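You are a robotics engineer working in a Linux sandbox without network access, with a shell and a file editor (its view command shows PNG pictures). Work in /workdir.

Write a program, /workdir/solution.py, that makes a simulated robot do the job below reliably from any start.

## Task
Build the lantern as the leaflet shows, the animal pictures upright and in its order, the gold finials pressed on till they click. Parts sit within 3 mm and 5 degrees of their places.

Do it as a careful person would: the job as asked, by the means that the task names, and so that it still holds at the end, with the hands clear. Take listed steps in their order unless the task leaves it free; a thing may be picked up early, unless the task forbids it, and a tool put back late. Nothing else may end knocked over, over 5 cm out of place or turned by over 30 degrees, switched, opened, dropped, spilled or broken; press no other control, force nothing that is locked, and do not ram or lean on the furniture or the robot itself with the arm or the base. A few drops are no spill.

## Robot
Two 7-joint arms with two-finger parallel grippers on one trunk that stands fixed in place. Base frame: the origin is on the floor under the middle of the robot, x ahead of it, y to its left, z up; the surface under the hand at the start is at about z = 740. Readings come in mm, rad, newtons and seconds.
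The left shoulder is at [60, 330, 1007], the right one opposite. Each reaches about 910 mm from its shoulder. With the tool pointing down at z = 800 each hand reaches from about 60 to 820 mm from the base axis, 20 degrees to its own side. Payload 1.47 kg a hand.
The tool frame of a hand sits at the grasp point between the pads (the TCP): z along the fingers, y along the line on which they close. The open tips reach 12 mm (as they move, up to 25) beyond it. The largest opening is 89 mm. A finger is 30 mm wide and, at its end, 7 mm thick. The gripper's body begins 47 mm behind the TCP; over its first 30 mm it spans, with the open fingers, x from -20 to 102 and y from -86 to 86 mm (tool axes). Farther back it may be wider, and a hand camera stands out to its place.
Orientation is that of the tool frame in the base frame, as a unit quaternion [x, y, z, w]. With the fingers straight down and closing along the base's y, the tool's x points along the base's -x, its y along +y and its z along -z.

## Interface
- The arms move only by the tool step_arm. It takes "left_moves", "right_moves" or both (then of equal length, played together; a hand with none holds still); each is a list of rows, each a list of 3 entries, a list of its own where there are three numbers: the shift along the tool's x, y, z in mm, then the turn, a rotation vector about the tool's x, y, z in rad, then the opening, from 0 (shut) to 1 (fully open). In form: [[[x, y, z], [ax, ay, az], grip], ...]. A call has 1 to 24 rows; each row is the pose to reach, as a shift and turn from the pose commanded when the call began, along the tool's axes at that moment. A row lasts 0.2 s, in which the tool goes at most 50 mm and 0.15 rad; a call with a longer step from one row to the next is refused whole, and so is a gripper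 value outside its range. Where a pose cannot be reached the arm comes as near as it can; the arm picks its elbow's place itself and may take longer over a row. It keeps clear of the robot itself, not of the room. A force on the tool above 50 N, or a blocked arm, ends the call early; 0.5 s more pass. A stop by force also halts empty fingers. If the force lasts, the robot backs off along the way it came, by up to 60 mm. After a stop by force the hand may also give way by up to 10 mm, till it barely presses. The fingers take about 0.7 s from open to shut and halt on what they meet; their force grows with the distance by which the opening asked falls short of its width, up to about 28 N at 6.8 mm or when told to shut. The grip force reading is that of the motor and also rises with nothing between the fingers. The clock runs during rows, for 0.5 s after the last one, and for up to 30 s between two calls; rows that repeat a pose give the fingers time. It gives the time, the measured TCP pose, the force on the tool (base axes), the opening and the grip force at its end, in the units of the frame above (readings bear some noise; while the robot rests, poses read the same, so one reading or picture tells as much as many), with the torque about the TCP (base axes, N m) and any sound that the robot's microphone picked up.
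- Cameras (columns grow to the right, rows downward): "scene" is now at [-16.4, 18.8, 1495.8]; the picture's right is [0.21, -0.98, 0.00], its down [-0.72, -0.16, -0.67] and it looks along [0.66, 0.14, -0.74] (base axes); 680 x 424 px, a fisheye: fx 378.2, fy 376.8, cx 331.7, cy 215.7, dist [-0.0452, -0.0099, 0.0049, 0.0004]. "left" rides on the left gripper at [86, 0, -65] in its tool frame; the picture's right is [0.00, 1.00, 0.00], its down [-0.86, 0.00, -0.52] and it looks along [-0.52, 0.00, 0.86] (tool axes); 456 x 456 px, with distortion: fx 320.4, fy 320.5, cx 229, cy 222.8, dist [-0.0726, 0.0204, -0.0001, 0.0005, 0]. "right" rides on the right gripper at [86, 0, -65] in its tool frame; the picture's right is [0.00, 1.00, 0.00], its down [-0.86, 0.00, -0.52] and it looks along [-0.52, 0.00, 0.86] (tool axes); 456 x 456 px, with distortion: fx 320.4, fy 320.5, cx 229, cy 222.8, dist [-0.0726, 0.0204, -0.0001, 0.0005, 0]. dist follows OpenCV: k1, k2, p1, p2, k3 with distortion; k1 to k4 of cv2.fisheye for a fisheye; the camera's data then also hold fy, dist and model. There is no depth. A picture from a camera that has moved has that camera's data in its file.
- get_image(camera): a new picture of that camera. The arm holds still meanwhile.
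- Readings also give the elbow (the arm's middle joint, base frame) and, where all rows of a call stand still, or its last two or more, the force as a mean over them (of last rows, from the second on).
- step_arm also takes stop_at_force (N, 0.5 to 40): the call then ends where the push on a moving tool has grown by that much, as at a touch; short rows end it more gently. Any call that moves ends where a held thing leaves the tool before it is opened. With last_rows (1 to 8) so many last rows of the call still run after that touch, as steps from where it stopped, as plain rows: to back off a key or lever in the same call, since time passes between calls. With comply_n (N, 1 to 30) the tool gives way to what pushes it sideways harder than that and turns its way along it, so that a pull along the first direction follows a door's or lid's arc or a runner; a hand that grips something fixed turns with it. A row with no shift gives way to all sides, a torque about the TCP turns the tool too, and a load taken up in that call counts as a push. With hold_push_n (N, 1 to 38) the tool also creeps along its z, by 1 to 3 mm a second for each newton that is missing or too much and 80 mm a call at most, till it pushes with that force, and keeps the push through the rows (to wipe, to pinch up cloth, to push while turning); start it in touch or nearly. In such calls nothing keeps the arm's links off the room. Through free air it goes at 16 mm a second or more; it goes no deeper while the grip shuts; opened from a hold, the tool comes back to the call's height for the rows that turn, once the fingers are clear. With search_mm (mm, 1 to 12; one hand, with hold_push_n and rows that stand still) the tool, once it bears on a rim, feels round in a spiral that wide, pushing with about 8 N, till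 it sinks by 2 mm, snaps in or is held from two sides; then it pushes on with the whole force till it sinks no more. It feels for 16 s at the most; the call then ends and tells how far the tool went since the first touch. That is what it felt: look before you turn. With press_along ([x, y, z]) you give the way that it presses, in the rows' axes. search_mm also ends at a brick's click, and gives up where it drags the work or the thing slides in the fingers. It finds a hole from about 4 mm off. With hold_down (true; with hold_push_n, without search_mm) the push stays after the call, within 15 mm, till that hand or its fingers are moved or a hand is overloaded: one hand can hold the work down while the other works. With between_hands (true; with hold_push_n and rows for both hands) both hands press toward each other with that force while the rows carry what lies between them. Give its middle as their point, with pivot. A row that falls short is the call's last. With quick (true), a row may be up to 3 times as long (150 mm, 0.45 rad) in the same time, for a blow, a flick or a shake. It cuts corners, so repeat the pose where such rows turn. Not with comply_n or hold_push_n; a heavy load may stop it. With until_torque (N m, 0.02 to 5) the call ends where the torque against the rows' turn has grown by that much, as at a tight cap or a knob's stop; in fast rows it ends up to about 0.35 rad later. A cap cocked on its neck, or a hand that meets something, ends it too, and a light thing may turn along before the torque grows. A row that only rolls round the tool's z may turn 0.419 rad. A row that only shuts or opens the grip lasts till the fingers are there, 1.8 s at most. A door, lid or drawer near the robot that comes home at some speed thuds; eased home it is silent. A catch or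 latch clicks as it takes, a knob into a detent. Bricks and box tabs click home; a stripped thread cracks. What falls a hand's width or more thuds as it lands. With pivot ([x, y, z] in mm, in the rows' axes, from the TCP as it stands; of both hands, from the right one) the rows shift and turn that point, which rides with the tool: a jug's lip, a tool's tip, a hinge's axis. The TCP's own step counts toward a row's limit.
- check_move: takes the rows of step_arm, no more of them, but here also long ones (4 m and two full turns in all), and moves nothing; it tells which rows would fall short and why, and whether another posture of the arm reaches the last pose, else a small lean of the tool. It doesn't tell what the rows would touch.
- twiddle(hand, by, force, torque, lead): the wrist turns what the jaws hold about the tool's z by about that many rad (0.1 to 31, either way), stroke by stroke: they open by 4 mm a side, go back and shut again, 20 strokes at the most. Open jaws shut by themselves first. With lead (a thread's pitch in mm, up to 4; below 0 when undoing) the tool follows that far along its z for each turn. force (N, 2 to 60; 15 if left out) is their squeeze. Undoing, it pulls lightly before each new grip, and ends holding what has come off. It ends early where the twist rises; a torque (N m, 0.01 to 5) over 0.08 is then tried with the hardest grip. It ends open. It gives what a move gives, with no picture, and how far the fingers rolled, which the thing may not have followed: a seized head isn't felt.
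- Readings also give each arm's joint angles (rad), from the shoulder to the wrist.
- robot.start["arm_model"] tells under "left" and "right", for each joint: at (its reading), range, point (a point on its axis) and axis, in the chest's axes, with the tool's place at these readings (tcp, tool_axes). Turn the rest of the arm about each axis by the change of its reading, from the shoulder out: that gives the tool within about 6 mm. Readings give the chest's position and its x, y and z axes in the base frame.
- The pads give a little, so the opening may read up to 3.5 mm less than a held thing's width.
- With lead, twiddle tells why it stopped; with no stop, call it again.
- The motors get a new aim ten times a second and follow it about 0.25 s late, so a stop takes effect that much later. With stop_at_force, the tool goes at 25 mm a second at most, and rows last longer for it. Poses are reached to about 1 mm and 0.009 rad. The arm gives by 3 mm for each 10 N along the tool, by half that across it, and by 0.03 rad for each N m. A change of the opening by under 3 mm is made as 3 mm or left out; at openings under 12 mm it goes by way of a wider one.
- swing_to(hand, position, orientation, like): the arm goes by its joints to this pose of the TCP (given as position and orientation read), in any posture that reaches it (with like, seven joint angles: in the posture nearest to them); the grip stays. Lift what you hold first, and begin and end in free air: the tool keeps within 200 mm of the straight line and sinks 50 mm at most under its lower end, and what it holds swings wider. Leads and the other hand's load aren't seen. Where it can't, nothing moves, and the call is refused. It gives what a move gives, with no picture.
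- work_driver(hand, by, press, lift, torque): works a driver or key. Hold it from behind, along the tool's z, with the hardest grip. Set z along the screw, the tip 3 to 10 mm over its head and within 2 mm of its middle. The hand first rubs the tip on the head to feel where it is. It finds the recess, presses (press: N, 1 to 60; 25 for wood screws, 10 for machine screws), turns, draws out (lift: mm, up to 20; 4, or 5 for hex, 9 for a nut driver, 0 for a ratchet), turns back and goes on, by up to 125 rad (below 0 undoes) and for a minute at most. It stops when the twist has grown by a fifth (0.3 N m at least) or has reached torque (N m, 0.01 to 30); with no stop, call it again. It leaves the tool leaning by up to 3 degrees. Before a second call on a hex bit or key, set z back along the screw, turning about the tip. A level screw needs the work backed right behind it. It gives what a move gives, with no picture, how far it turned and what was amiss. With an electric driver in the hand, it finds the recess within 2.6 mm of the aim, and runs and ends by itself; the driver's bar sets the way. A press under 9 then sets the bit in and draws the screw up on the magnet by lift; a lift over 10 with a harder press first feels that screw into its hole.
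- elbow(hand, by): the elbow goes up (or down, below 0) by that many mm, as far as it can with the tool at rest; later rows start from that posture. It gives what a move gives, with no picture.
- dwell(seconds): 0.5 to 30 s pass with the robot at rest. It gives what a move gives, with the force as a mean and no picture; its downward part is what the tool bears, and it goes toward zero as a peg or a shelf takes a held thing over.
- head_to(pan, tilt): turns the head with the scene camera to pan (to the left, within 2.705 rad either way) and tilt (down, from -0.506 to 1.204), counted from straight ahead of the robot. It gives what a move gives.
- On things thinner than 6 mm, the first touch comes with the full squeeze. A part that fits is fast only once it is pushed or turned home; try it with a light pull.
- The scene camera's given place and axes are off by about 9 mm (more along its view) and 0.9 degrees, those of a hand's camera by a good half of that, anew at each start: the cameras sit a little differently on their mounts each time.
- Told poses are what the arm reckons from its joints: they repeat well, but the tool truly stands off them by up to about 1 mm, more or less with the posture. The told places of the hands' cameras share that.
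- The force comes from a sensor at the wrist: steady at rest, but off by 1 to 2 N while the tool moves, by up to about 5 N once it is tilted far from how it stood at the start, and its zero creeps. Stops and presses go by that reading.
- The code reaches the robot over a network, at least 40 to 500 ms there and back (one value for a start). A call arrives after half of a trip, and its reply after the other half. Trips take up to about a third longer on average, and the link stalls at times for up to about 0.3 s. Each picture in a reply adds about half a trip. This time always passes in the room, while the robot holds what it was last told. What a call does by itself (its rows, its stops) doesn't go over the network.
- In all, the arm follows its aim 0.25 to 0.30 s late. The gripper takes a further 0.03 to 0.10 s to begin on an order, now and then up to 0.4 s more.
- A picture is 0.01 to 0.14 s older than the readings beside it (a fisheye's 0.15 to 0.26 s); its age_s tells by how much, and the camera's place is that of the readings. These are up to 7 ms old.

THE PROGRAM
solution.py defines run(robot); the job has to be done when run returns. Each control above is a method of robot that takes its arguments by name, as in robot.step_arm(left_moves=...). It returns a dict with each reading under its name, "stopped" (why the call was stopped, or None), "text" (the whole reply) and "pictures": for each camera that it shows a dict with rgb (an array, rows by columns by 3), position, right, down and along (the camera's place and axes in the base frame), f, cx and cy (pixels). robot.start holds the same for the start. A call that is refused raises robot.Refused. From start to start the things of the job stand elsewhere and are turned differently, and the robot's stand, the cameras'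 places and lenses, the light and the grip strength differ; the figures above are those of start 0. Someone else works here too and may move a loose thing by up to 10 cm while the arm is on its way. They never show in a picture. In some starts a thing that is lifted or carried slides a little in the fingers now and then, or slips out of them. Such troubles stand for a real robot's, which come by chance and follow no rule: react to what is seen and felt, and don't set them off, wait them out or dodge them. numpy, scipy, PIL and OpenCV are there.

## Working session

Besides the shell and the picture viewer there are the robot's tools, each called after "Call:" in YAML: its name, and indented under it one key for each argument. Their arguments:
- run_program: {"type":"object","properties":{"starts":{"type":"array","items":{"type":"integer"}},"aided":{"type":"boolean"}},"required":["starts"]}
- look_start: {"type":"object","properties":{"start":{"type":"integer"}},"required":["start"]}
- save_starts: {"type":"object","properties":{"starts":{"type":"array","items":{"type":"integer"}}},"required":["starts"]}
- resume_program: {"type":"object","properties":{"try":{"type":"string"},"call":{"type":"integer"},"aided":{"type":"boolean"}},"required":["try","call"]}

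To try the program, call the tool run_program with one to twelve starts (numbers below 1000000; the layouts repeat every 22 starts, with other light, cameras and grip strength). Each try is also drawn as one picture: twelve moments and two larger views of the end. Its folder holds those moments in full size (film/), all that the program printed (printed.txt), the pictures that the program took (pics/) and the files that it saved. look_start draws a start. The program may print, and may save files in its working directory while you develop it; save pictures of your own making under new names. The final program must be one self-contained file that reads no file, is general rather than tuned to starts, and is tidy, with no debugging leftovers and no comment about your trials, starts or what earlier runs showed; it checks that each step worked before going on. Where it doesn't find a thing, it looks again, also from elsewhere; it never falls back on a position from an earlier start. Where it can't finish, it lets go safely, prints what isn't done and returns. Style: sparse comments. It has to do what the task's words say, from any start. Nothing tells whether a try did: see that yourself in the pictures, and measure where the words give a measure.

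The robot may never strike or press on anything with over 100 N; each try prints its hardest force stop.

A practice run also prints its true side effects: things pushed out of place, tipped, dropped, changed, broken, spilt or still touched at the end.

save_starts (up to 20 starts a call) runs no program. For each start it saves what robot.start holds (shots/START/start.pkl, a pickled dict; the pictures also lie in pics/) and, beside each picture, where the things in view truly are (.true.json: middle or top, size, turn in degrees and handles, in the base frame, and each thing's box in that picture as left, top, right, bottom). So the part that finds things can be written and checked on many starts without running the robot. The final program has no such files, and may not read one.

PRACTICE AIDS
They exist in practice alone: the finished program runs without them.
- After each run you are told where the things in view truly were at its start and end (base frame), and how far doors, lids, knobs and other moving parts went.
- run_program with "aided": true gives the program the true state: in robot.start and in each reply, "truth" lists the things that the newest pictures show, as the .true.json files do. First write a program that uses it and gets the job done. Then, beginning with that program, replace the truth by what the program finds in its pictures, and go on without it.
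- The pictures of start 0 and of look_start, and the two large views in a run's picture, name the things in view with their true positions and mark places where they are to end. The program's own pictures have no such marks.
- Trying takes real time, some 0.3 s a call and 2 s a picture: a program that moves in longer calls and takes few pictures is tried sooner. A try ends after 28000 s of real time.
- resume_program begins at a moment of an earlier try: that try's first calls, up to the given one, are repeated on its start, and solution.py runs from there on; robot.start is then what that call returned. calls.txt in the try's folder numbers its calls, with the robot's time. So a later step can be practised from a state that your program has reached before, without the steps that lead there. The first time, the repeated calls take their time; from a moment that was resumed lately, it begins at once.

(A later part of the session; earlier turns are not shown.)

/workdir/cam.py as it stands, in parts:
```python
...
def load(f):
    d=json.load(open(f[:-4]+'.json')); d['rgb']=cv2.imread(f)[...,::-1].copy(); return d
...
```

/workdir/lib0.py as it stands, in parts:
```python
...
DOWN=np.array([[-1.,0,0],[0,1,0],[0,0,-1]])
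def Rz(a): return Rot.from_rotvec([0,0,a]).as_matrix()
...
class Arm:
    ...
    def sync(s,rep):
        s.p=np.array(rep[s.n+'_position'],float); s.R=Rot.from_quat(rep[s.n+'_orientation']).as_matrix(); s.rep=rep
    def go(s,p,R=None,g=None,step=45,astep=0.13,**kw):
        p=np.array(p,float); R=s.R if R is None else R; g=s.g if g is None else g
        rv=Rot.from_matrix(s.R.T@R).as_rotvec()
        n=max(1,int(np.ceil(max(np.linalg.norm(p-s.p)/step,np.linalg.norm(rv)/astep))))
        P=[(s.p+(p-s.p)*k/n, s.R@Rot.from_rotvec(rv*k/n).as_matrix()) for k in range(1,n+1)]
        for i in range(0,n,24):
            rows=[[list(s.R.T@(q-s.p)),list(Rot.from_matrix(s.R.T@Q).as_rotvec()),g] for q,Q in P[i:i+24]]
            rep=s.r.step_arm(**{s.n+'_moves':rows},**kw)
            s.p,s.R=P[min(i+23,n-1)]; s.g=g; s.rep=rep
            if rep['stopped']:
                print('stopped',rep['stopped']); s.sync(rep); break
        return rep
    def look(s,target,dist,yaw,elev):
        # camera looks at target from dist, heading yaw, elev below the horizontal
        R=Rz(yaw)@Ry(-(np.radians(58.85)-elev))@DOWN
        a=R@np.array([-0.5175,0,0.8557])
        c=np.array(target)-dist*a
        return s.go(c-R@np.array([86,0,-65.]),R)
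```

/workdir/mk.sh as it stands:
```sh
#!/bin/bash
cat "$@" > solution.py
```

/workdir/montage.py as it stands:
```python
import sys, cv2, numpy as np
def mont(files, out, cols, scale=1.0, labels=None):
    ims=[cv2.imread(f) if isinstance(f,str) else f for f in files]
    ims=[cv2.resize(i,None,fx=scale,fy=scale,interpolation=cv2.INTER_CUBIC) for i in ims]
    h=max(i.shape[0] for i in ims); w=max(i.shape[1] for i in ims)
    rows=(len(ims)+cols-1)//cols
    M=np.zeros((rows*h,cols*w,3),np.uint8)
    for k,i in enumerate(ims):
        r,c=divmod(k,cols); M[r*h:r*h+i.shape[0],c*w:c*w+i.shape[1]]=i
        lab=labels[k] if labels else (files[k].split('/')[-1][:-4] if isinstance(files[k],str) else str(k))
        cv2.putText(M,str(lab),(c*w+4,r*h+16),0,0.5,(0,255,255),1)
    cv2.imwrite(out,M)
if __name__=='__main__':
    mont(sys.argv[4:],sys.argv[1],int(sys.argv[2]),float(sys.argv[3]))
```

View /workdir/pics/m1.png

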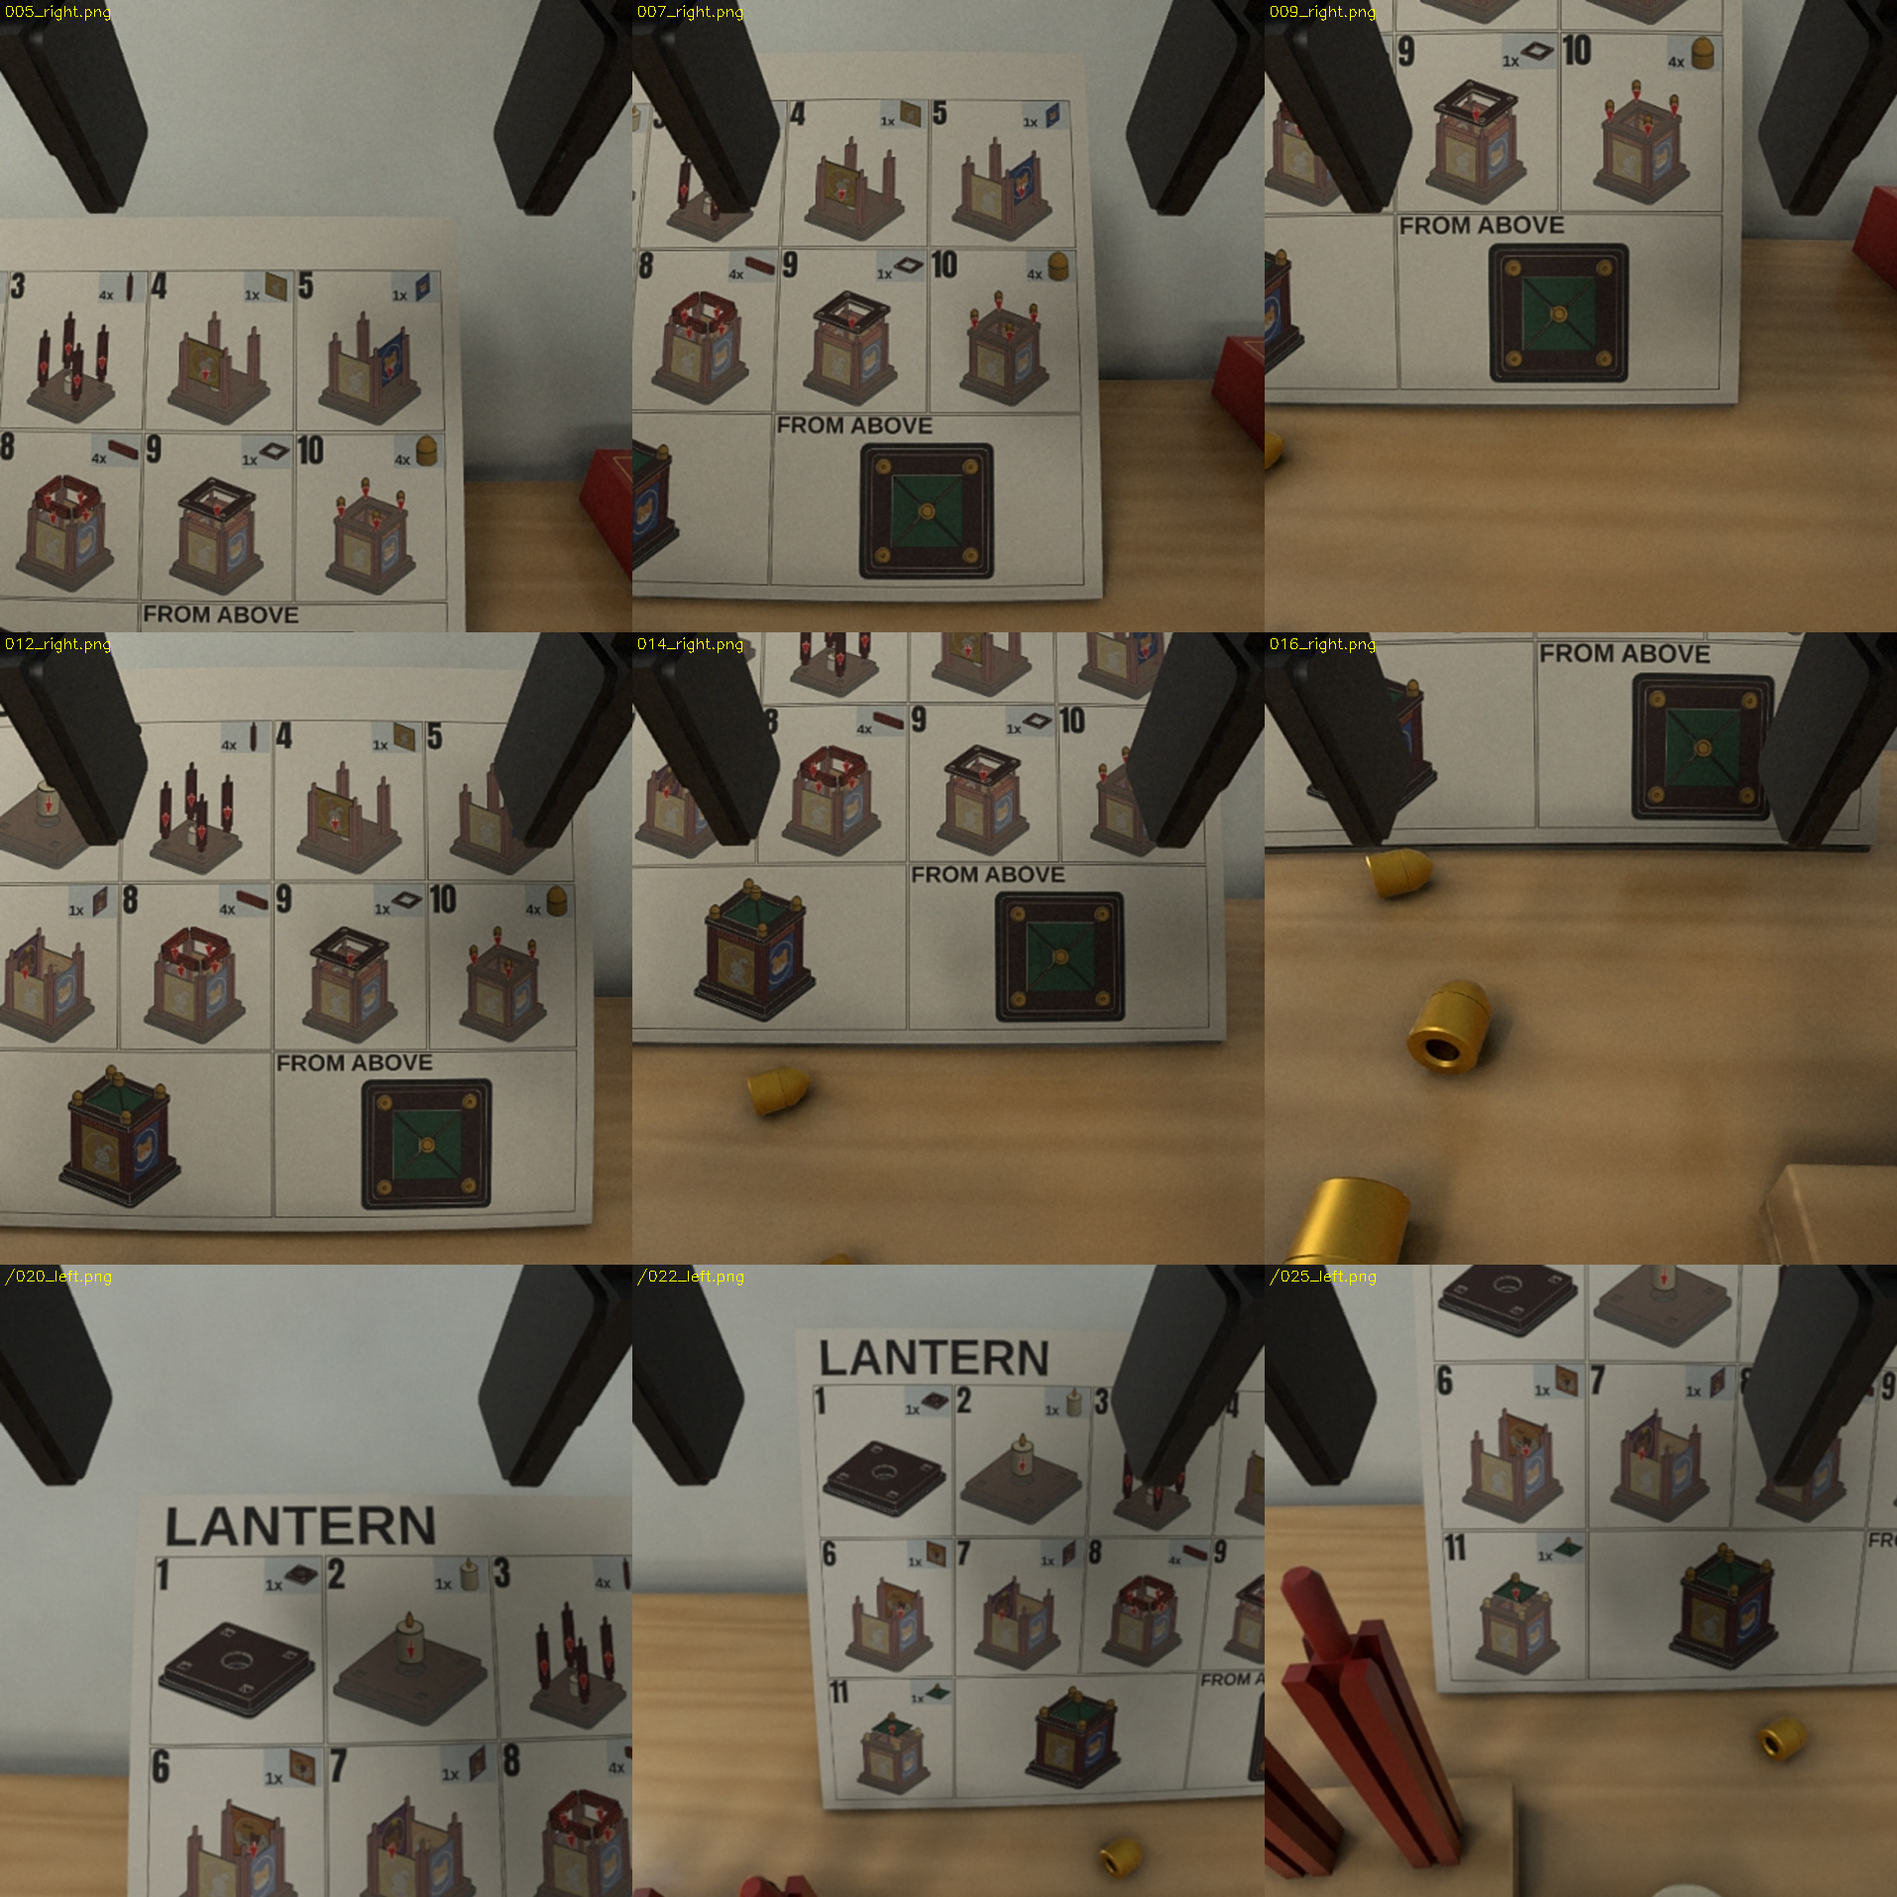

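```bash
cd /workdir; python3 - <<'E'
s=open('lib0.py').read()
s=s.replace("""            if rep['stopped']:
""","""            if np.linalg.norm(np.array(rep[s.n+'_position'])-s.p)>6 and not rep['stopped']:
                print('short',s.p.round(1),rep['text'][:600]); s.sync(rep); break
            if rep['stopped']:
""")
open('lib0.py','w').write(s)
E
cat > e1.py <<'E'
def run(robot):
    L=Arm(robot,'left'); R=Arm(robot,'right')
    def shot(A,t,d,yaw,el,up=True):
        r=A.look(t,d,np.radians(yaw),np.radians(el)); robot.get_image(camera=A.n)
        print(t,d,yaw,el,r[A.n+'_position'],r[A.n+'_joint angles'])
    R.go([400,-200,1060])
    shot(L,[538,208,770],260,0,85)
    shot(L,[538,208,770],200,0,58)
    shot(L,[483,436,760],230,0,85)
    shot(L,[483,436,760],200,0,40)
    shot(L,[396,673,770],190,0,85)
    shot(L,[396,673,770],190,20,40)
    L.go([450,600,980],DOWN)
    shot(L,[636,626,794],250,10,40)
    L.go([600,600,980],DOWN)
    shot(L,[636,626,820],200,10,90)
    shot(L,[636,626,800],250,10,115)
    L.go([600,400,1020],DOWN)
    shot(L,[700,366,890],170,5,88)
    shot(L,[700,366,830],260,5,40)
    shot(L,[666,199,790],230,0,45)
    L.go([400,400,1050],DOWN)
    shot(R,[493,-8,751],150,0,88)
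    shot(R,[493,-8,751],150,50,45)
    R.go([400,-100,950],DOWN)
    shot(R,[477,-202,751],150,-60,45)
    R.go([400,-100,950],DOWN)
    shot(R,[602,-105,794],250,0,40)
    R.go([600,-100,980],DOWN)
    shot(R,[602,-105,820],200,0,90)
    shot(R,[602,-105,800],250,0,115)
E
./mk.sh lib0.py e1.py
```

```text
(no output)
```

Call:
run_program:
  starts: [0]

```text
start 0: the program ran to its end; ended at 60 s after 44 calls; force stops 0; side effects: none; picture: runs/005_start0/film.png
truly, at the start (base frame, mm): electric candle middle [666.0, 199.0, 778.0], turned 113.0 degrees; grooved post middle [693.0, 441.0, 828.0], turned -85.0 degrees; grooved post middle [698.0, 391.0, 828.0], turned -85.0 degrees; grooved post middle [702.0, 341.0, 828.0], turned -85.0 degrees; grooved post middle [707.0, 292.0, 828.0], turned -85.0 degrees; rabbit pane middle [625.0, 685.0, 794.0], turned -79.0 degrees; fret rail middle [475.0, -93.0, 751.0], turned 3.0 degrees; dog pane middle [648.0, 567.0, 794.0], turned -79.0 degrees; fret rail middle [477.0, -202.0, 751.0], turned 171.0 degrees; cat pane middle [605.0, -45.0, 794.0], turned -93.0 degrees; fret rail middle [617.0, -308.0, 751.0], turned 125.0 degrees; bear pane middle [599.0, -165.0, 794.0], turned -93.0 degrees; fret rail middle [493.0, -8.0, 751.0], turned 175.0 degrees; top frame middle [483.0, 436.0, 761.0], turned -99.0 degrees; lantern roof middle [396.0, 673.0, 770.0], turned 4.0 degrees; gold finial middle [413.0, 271.0, 749.0], turned -57.0 degrees
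truly, at the end (base frame, mm): electric candle middle [666.0, 199.0, 778.0], turned 113.0 degrees; grooved post middle [693.0, 441.0, 828.0], turned -85.0 degrees; grooved post middle [698.0, 391.0, 828.0], turned -85.0 degrees; grooved post middle [702.0, 341.0, 828.0], turned -85.0 degrees; grooved post middle [707.0, 292.0, 828.0], turned -85.0 degrees; rabbit pane middle [625.0, 685.0, 794.0], turned -79.0 degrees; fret rail middle [475.0, -93.0, 751.0], turned 3.0 degrees; dog pane middle [648.0, 567.0, 794.0], turned -79.0 degrees; fret rail middle [477.0, -202.0, 751.0], turned 171.0 degrees; cat pane middle [605.0, -45.0, 794.0], turned -93.0 degrees; fret rail middle [617.0, -308.0, 751.0], turned 125.0 degrees; bear pane middle [599.0, -165.0, 794.0], turned -93.0 degrees; fret rail middle [493.0, -8.0, 751.0], turned 175.0 degrees; top frame middle [483.0, 436.0, 761.0], turned -99.0 degrees; lantern roof middle [396.0, 673.0, 770.0], turned 4.0 degrees; gold finial middle [413.0, 271.0, 749.0], turned -57.0 degrees
201, -2.965]
left_elbow: [335.0, 355.0, 1117.9]
left hand out of reach, approached as far as the arm can: row 3 (row 3: the arm is stretched; short by 37.0 mm and 0.122 rad)
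right_position: [400.5, -199.3, 1059.8]
right_orientation: [0.001, 1.0, 0.0, 0.0]
right_force: [-0.2, -0.1, 0.6]
right_moment: [0.0, -0.02, 0.0]
right_finger_gap: 88
[700, 366, 890] 170 5 88 [669.3, 382.4, 990.1] [-0.279, 1.201, 1.663, 0.365, -1.47, 2.201, -2.965]
[700, 366, 830] 260 5 40 [603.2, 358.4, 963.8] [-1.232, 1.492, 1.979, 2.004, -1.581, 1.693, -2.279]
[666, 199, 790] 230 0 45 [602.7, 200.9, 910.6] [-0.885, 1.466, 1.847, 1.925, -1.585, 1.669, -2.094]
[493, -8, 751] 150 0 88 [532.2, -8.6, 804.0] [0.449, 0.925, 0.087, 1.126, 0.171, 1.539, -2.672]
[493, -8, 751] 150 50 45 [488.9, -13.9, 814.3] [-0.133, 0.426, 0.742, 2.19, -0.487, 0.44, -3.06]
[477, -202, 751] 150 -60 45 [473.7, -196.0, 814.5] [-0.546, 0.234, 0.942, 2.361, -0.674, 0.723, -1.182]
[602, -105, 794] 250 0 40 [512.7, -104.9, 921.0] [-0.585, 0.003, 1.087, 2.278, -0.283, 0.59, -2.428]
short [ 641.9 -105.   919.9] time_s: 58.2
left_position: [400.0, 400.0, 1049.6]
left_orientation: [-0.001, 1.0, -0.003, 0.001]
left_force: [0.1, 0.0, -0.2]
left_moment: [-0.02, 0.02, 0.01]
left_finger_gap: 88.7
left_grasp_force: 0.0
left_joint angles: [-1.471, 1.468, 2.349, 2.105, -1.009, 2.147, -2.29]
left_elbow: [126.0, 613.1, 1074.0]
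right_position: [626.6, -103.8, 939.8]
right_orientation: [0.0, 0.984, -0.002, -0.179]
right_force: [-0.4, -0.2, 0.2]
right_moment: [0.0, -0.07, -0.02]
right_finger_gap: 88.7
right_grasp_force: 0.1
right_joint angles: [0.187, 1.131, 0.698, 0.421, -0.457, 1.998, -2.642]
right_elbow: [331.0,
[602, -105, 820] 200 0 90 [626.6, -103.8, 939.8] [0.187, 1.131, 0.698, 0.421, -0.457, 1.998, -2.642]
short [ 701.5 -105.   919. ] time_s: 59.4
left_position: [400.1, 399.8, 1049.6]
left_orientation: [-0.001, 1.0, -0.003, 0.001]
left_force: [-0.1, 0.0, 0.1]
left_moment: [-0.01, -0.01, 0.0]
left_finger_gap: 88.7
left_grasp_force: 0.1
left_joint angles: [-1.471, 1.468, 2.349, 2.105, -1.009, 2.147, -2.29]
left_elbow: [126.0, 613.1, 1074.0]
right_position: [627.0, -103.9, 939.3]
right_orientation: [0.001, 0.984, -0.001, -0.179]
right_force: [-0.4, -0.3, 0.2]
right_moment: [0.02, -0.07, -0.01]
right_finger_gap: 88.7
right_grasp_force: 0.2
right_joint angles: [0.194, 1.138, 0.689, 0.403, -0.454, 2.005, -2.648]
right_elbow: [330
[602, -105, 800] 250 0 115 [627.0, -103.9, 939.3] [0.194, 1.138, 0.689, 0.403, -0.454, 2.005, -2.648]
```

```bash
cd /workdir; python3 -c "
from montage import *
import glob
fs=sorted(f for f in glob.glob('runs/005_start0/pics/*.png') if '000_' not in f)
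I=[cv2.imread(f)[::-1,::-1].copy() for f in fs]
I=[(255*(i/255.)**0.75).astype(np.uint8) for i in I]
mont(I[:9],'pics/m1.png',3,1.4,[f[-13:] for f in fs[:9]])
mont(I[9:],'pics/m2.png',3,1.4,[f[-13:] for f in fs[9:]])
"
```

```text
(no output)
```

View /workdir/pics/m1.png

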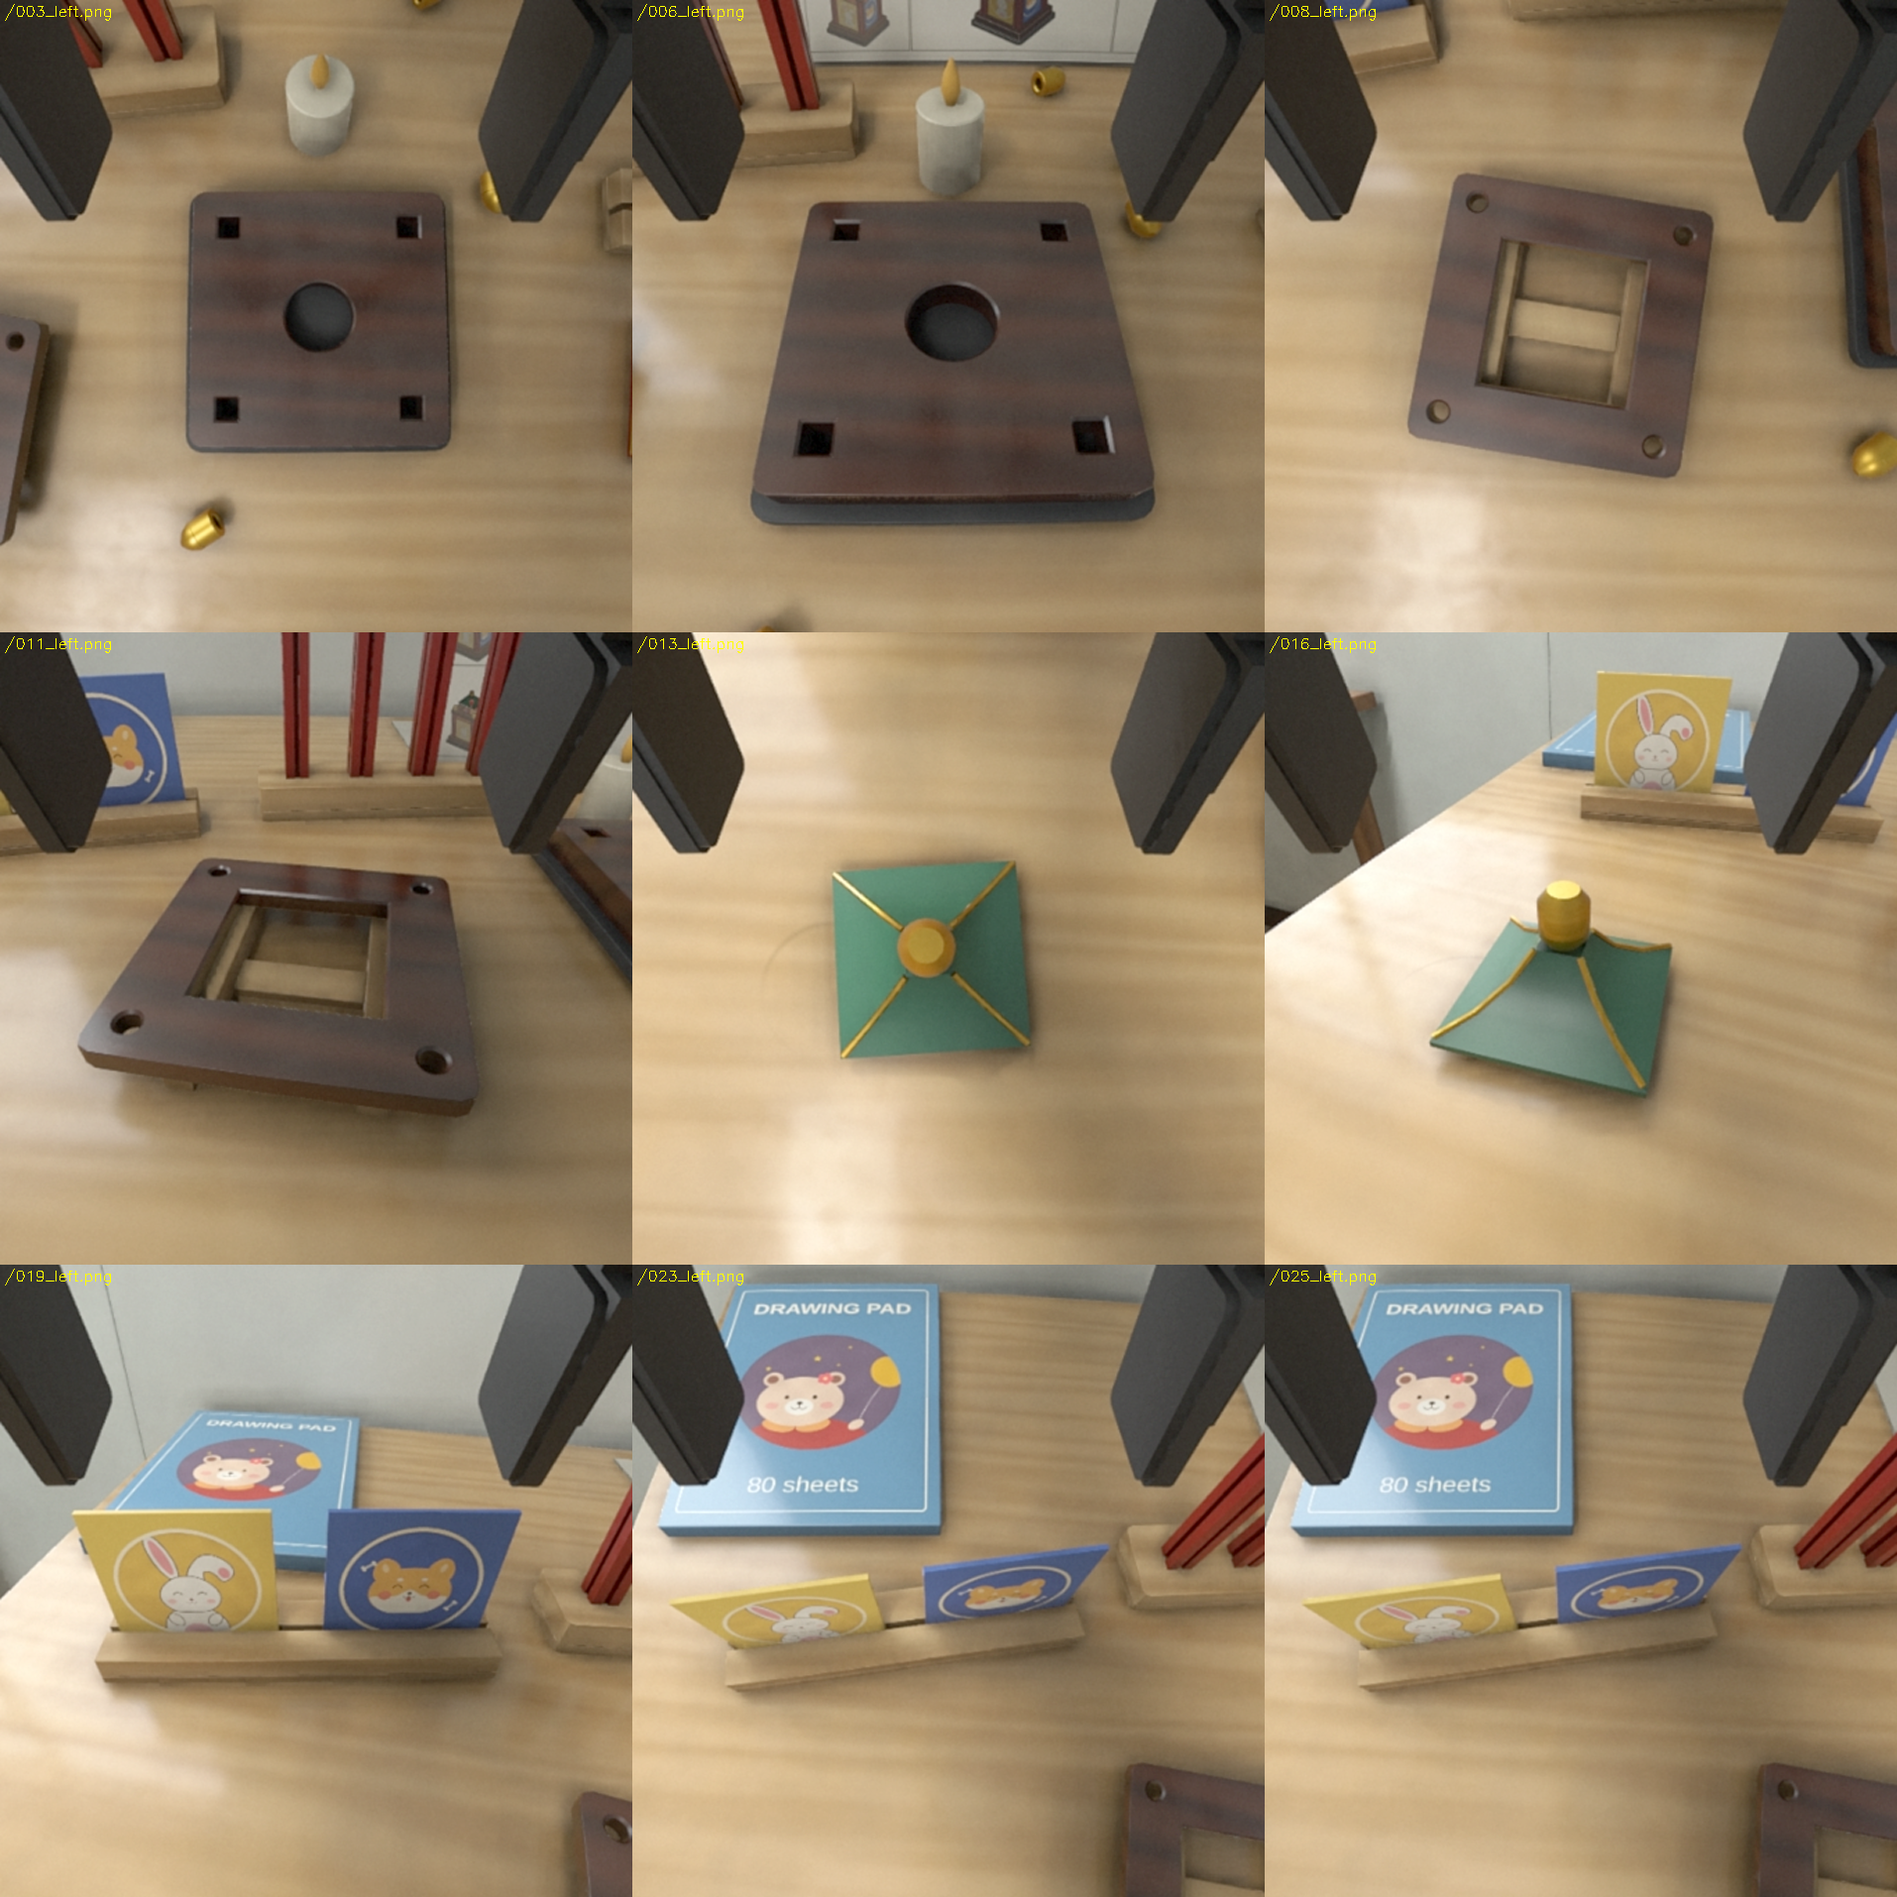

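View /workdir/pics/m2.png

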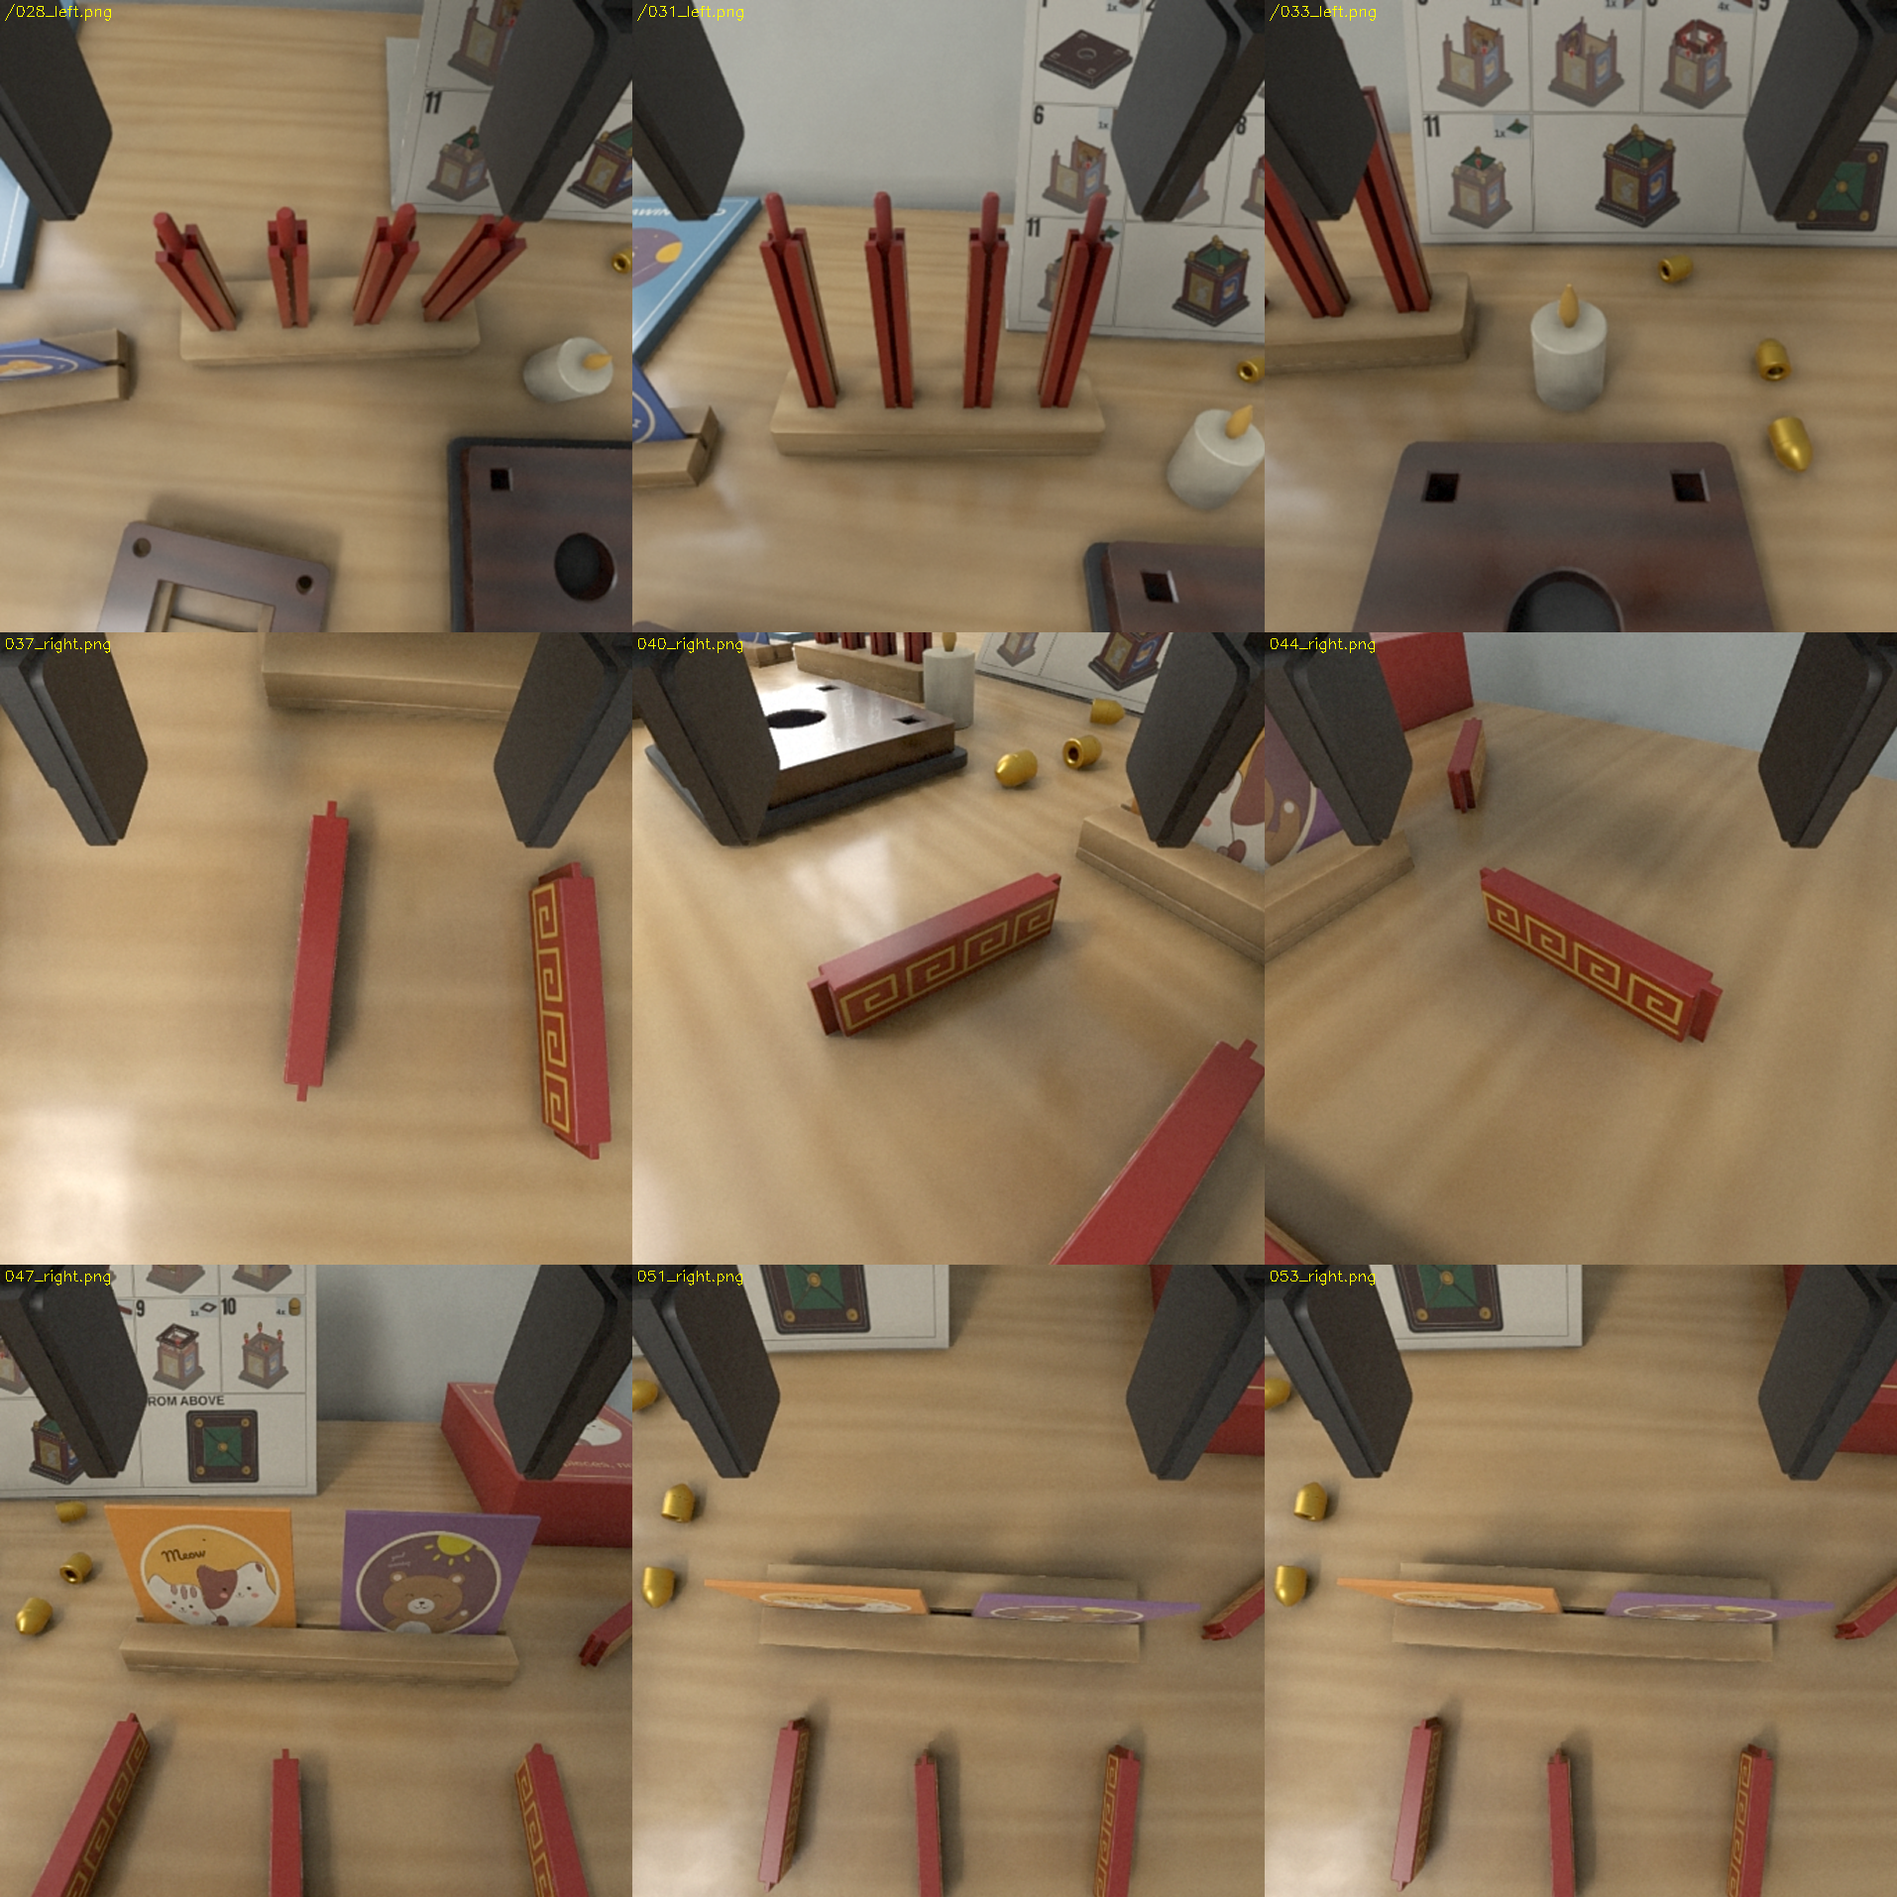

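```bash
cd /workdir; cat > kin0.py <<'E'
import numpy as np, pickle
from scipy.spatial.transform import Rotation as Rot
def fk(m,q):
    R=np.eye(3); t=np.zeros(3); P=[];A=[]
    for a,p,d in zip(np.array(m['axis']),np.array(m['point']),np.array(q)-m['at']):
        a=a/np.linalg.norm(a)
        P.append(R@p+t); A.append(R@a)
        r=Rot.from_rotvec(a*d).as_matrix(); t=R@(p-r@p)+t; R=R@r
    return R@m['tcp']+t,R@np.array(m['tool_axes']).T,np.array(P),np.array(A)
if __name__=='__main__':
    np.set_printoptions(precision=3,suppress=True,linewidth=150)
    for s in (0,9):
        d=pickle.load(open(f'shots/{s}/start.pkl','rb'))
        for h in ('left','right'):
            p,R,P,A=fk(d['arm_model'][h],np.zeros(7)); print(h,p,R.ravel()); 
            if s==0: print(np.c_[P,A])
E
python3 kin0.py; python3 -c "
import cv2; i=cv2.imread('runs/005_start0/film.png'); print(i.shape)"; ls runs/005_start0/film
```

```text
left [-41.05  329.975 882.294] [-1.  0.  0. -0. -1. -0.  0. -0.  1.]
[[ 60.    330.      0.      0.      0.     -1.   ]
 [ 60.    330.      0.      0.      1.      0.   ]
 [ 60.    329.974 293.046   0.      0.     -1.   ]
 [112.492 330.044 293.008   0.      1.      0.   ]
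 [ 34.964 329.964 635.476  -0.      0.     -1.   ]
 [ 34.964 329.964 635.476  -0.      1.      0.   ]
 [-41.067 329.979 732.494  -0.      0.     -1.   ]]
right [ -40.967 -330.005  882.319] [-1. -0.  0.  0. -1.  0.  0.  0.  1.]
[[  60.    -330.       0.       0.       0.       1.   ]
 [  60.    -330.       0.       0.       1.       0.   ]
 [  60.024 -329.976  293.002    0.       0.       1.   ]
 [ 112.497 -329.993  292.959   -0.       1.      -0.   ]
 [  35.02  -330.016  635.491    0.      -0.       1.   ]
 [  35.02  -330.016  635.491    0.       1.      -0.   ]
 [ -40.967 -330.009  732.519    0.       0.       1.   ]]
left [-41.102 330.    882.207] [-1. -0. -0.  0. -1. -0. -0. -0.  1.]
right [ -41.204 -330.064  882.289] [-1.  0. -0. -0. -1. -0. -0. -0.  1.]
(1000, 1280, 3)
00_0s.png
01_6s.png
02_12s.png
03_19s.png
04_25s.png
05_30s.png
06_30s.png
07_38s.png
08_45s.png
09_50s.png
10_56s.png
11_60s.png
```

View /workdir/runs/005_start0/film.png

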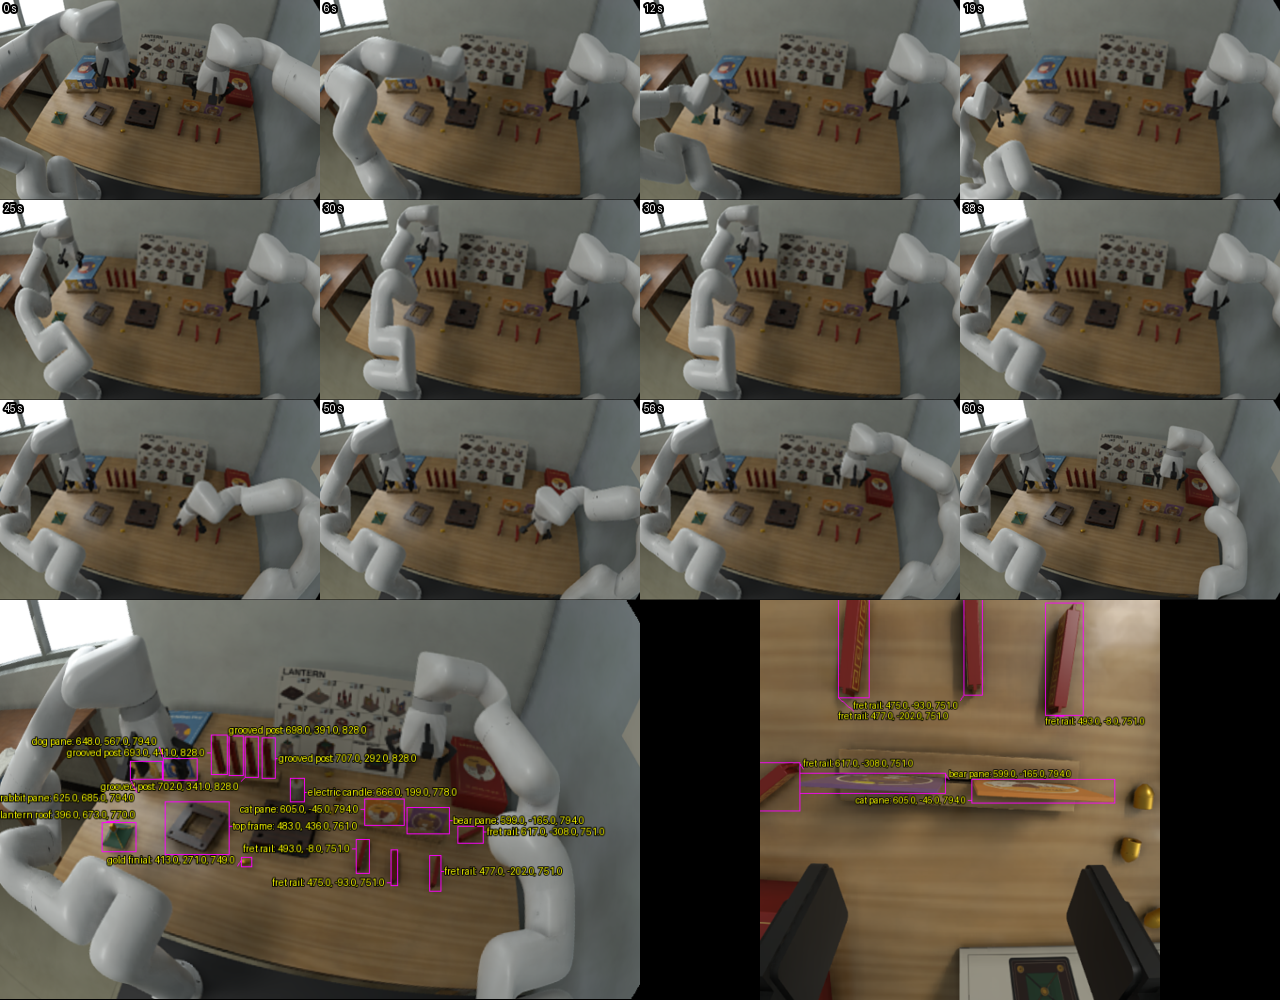

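```bash
cd /workdir; cat > e1.py <<'E'
def run(robot):
    np.set_printoptions(precision=2,suppress=True,linewidth=150)
    L=Arm(robot,'left'); R=Arm(robot,'right')
    def rd(A,r,tag=''):
        p=np.array(r[A.n+'_position']); Q=Rot.from_quat(r[A.n+'_orientation']).as_matrix()
        print(tag,r['time_s'],'dp',p-A.p,'dr',np.degrees(Rot.from_matrix(Q@A.R.T).as_rotvec()),'F',r[A.n+'_force'],'gap',r[A.n+'_finger_gap'],r[A.n+'_grasp_force'],np.array(r[A.n+'_joint angles']),r['stopped'])
    R.go([400,-300,1060])
    rd(L,L.go([400,100,900]),'go')
    rd(L,robot.dwell(seconds=0.5),'dwell'); rd(L,robot.dwell(seconds=1),'dwell')
    rd(L,L.go([401,100,900]),'+1x'); rd(L,L.go([401,100.5,900]),'+.5y'); rd(L,L.go([401,100.5,900.3]),'+.3z'); rd(L,L.go([380,120,880]),'30')
    rd(L,robot.dwell(seconds=1),'dwell')
    for g in (1,0.75,0.5,0.25,0.12,0):
        rd(L,L.go(L.p,g=g),'g%.2f'%g); robot.get_image(camera='left')
        R.go(R.p,g=g); robot.get_image(camera='right')
    for g in (0,0.25,0.5,1):
        L.go([350,100,785],g=g); L.go(L.p)
        r=L.go([350,100,745],stop_at_force=3,step=3); print(r['left_position'],r['left_force'],r['stopped'])
        if g==0: print(r['text'])
        rd(L,robot.dwell(seconds=1),'dwell')
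        rd(L,L.go(L.p+[0,0,20]),'up')
    L.go([450,200,1000])
    for yaw in (0.5,1,1.5,2,2.5,3,3.5,4,4.5,5,5.5):
        rd(L,L.go([450,200,1000],Rz(yaw)@DOWN),'yaw%.1f'%yaw)
    r=robot.swing_to(hand='left',position=[500,300,1000],orientation=[0,1,0,0],like=[0.07,0,0,1.9,0,1.25,-3.0]); print(r['text'][:330]); L.sync(r)
    r=robot.swing_to(hand='left',position=[500,300,1000],orientation=[0,1,0,0],like=[0.07,0,0,1.9,0,1.25,3.0]); print(r['text'][:330]); L.sync(r)
    r=robot.check_move(left_moves=[[[-400,0,0],[0,0,0],1]]); print(r.keys(), r['text'])
E
./mk.sh lib0.py e1.py
```

```text
(no output)
```

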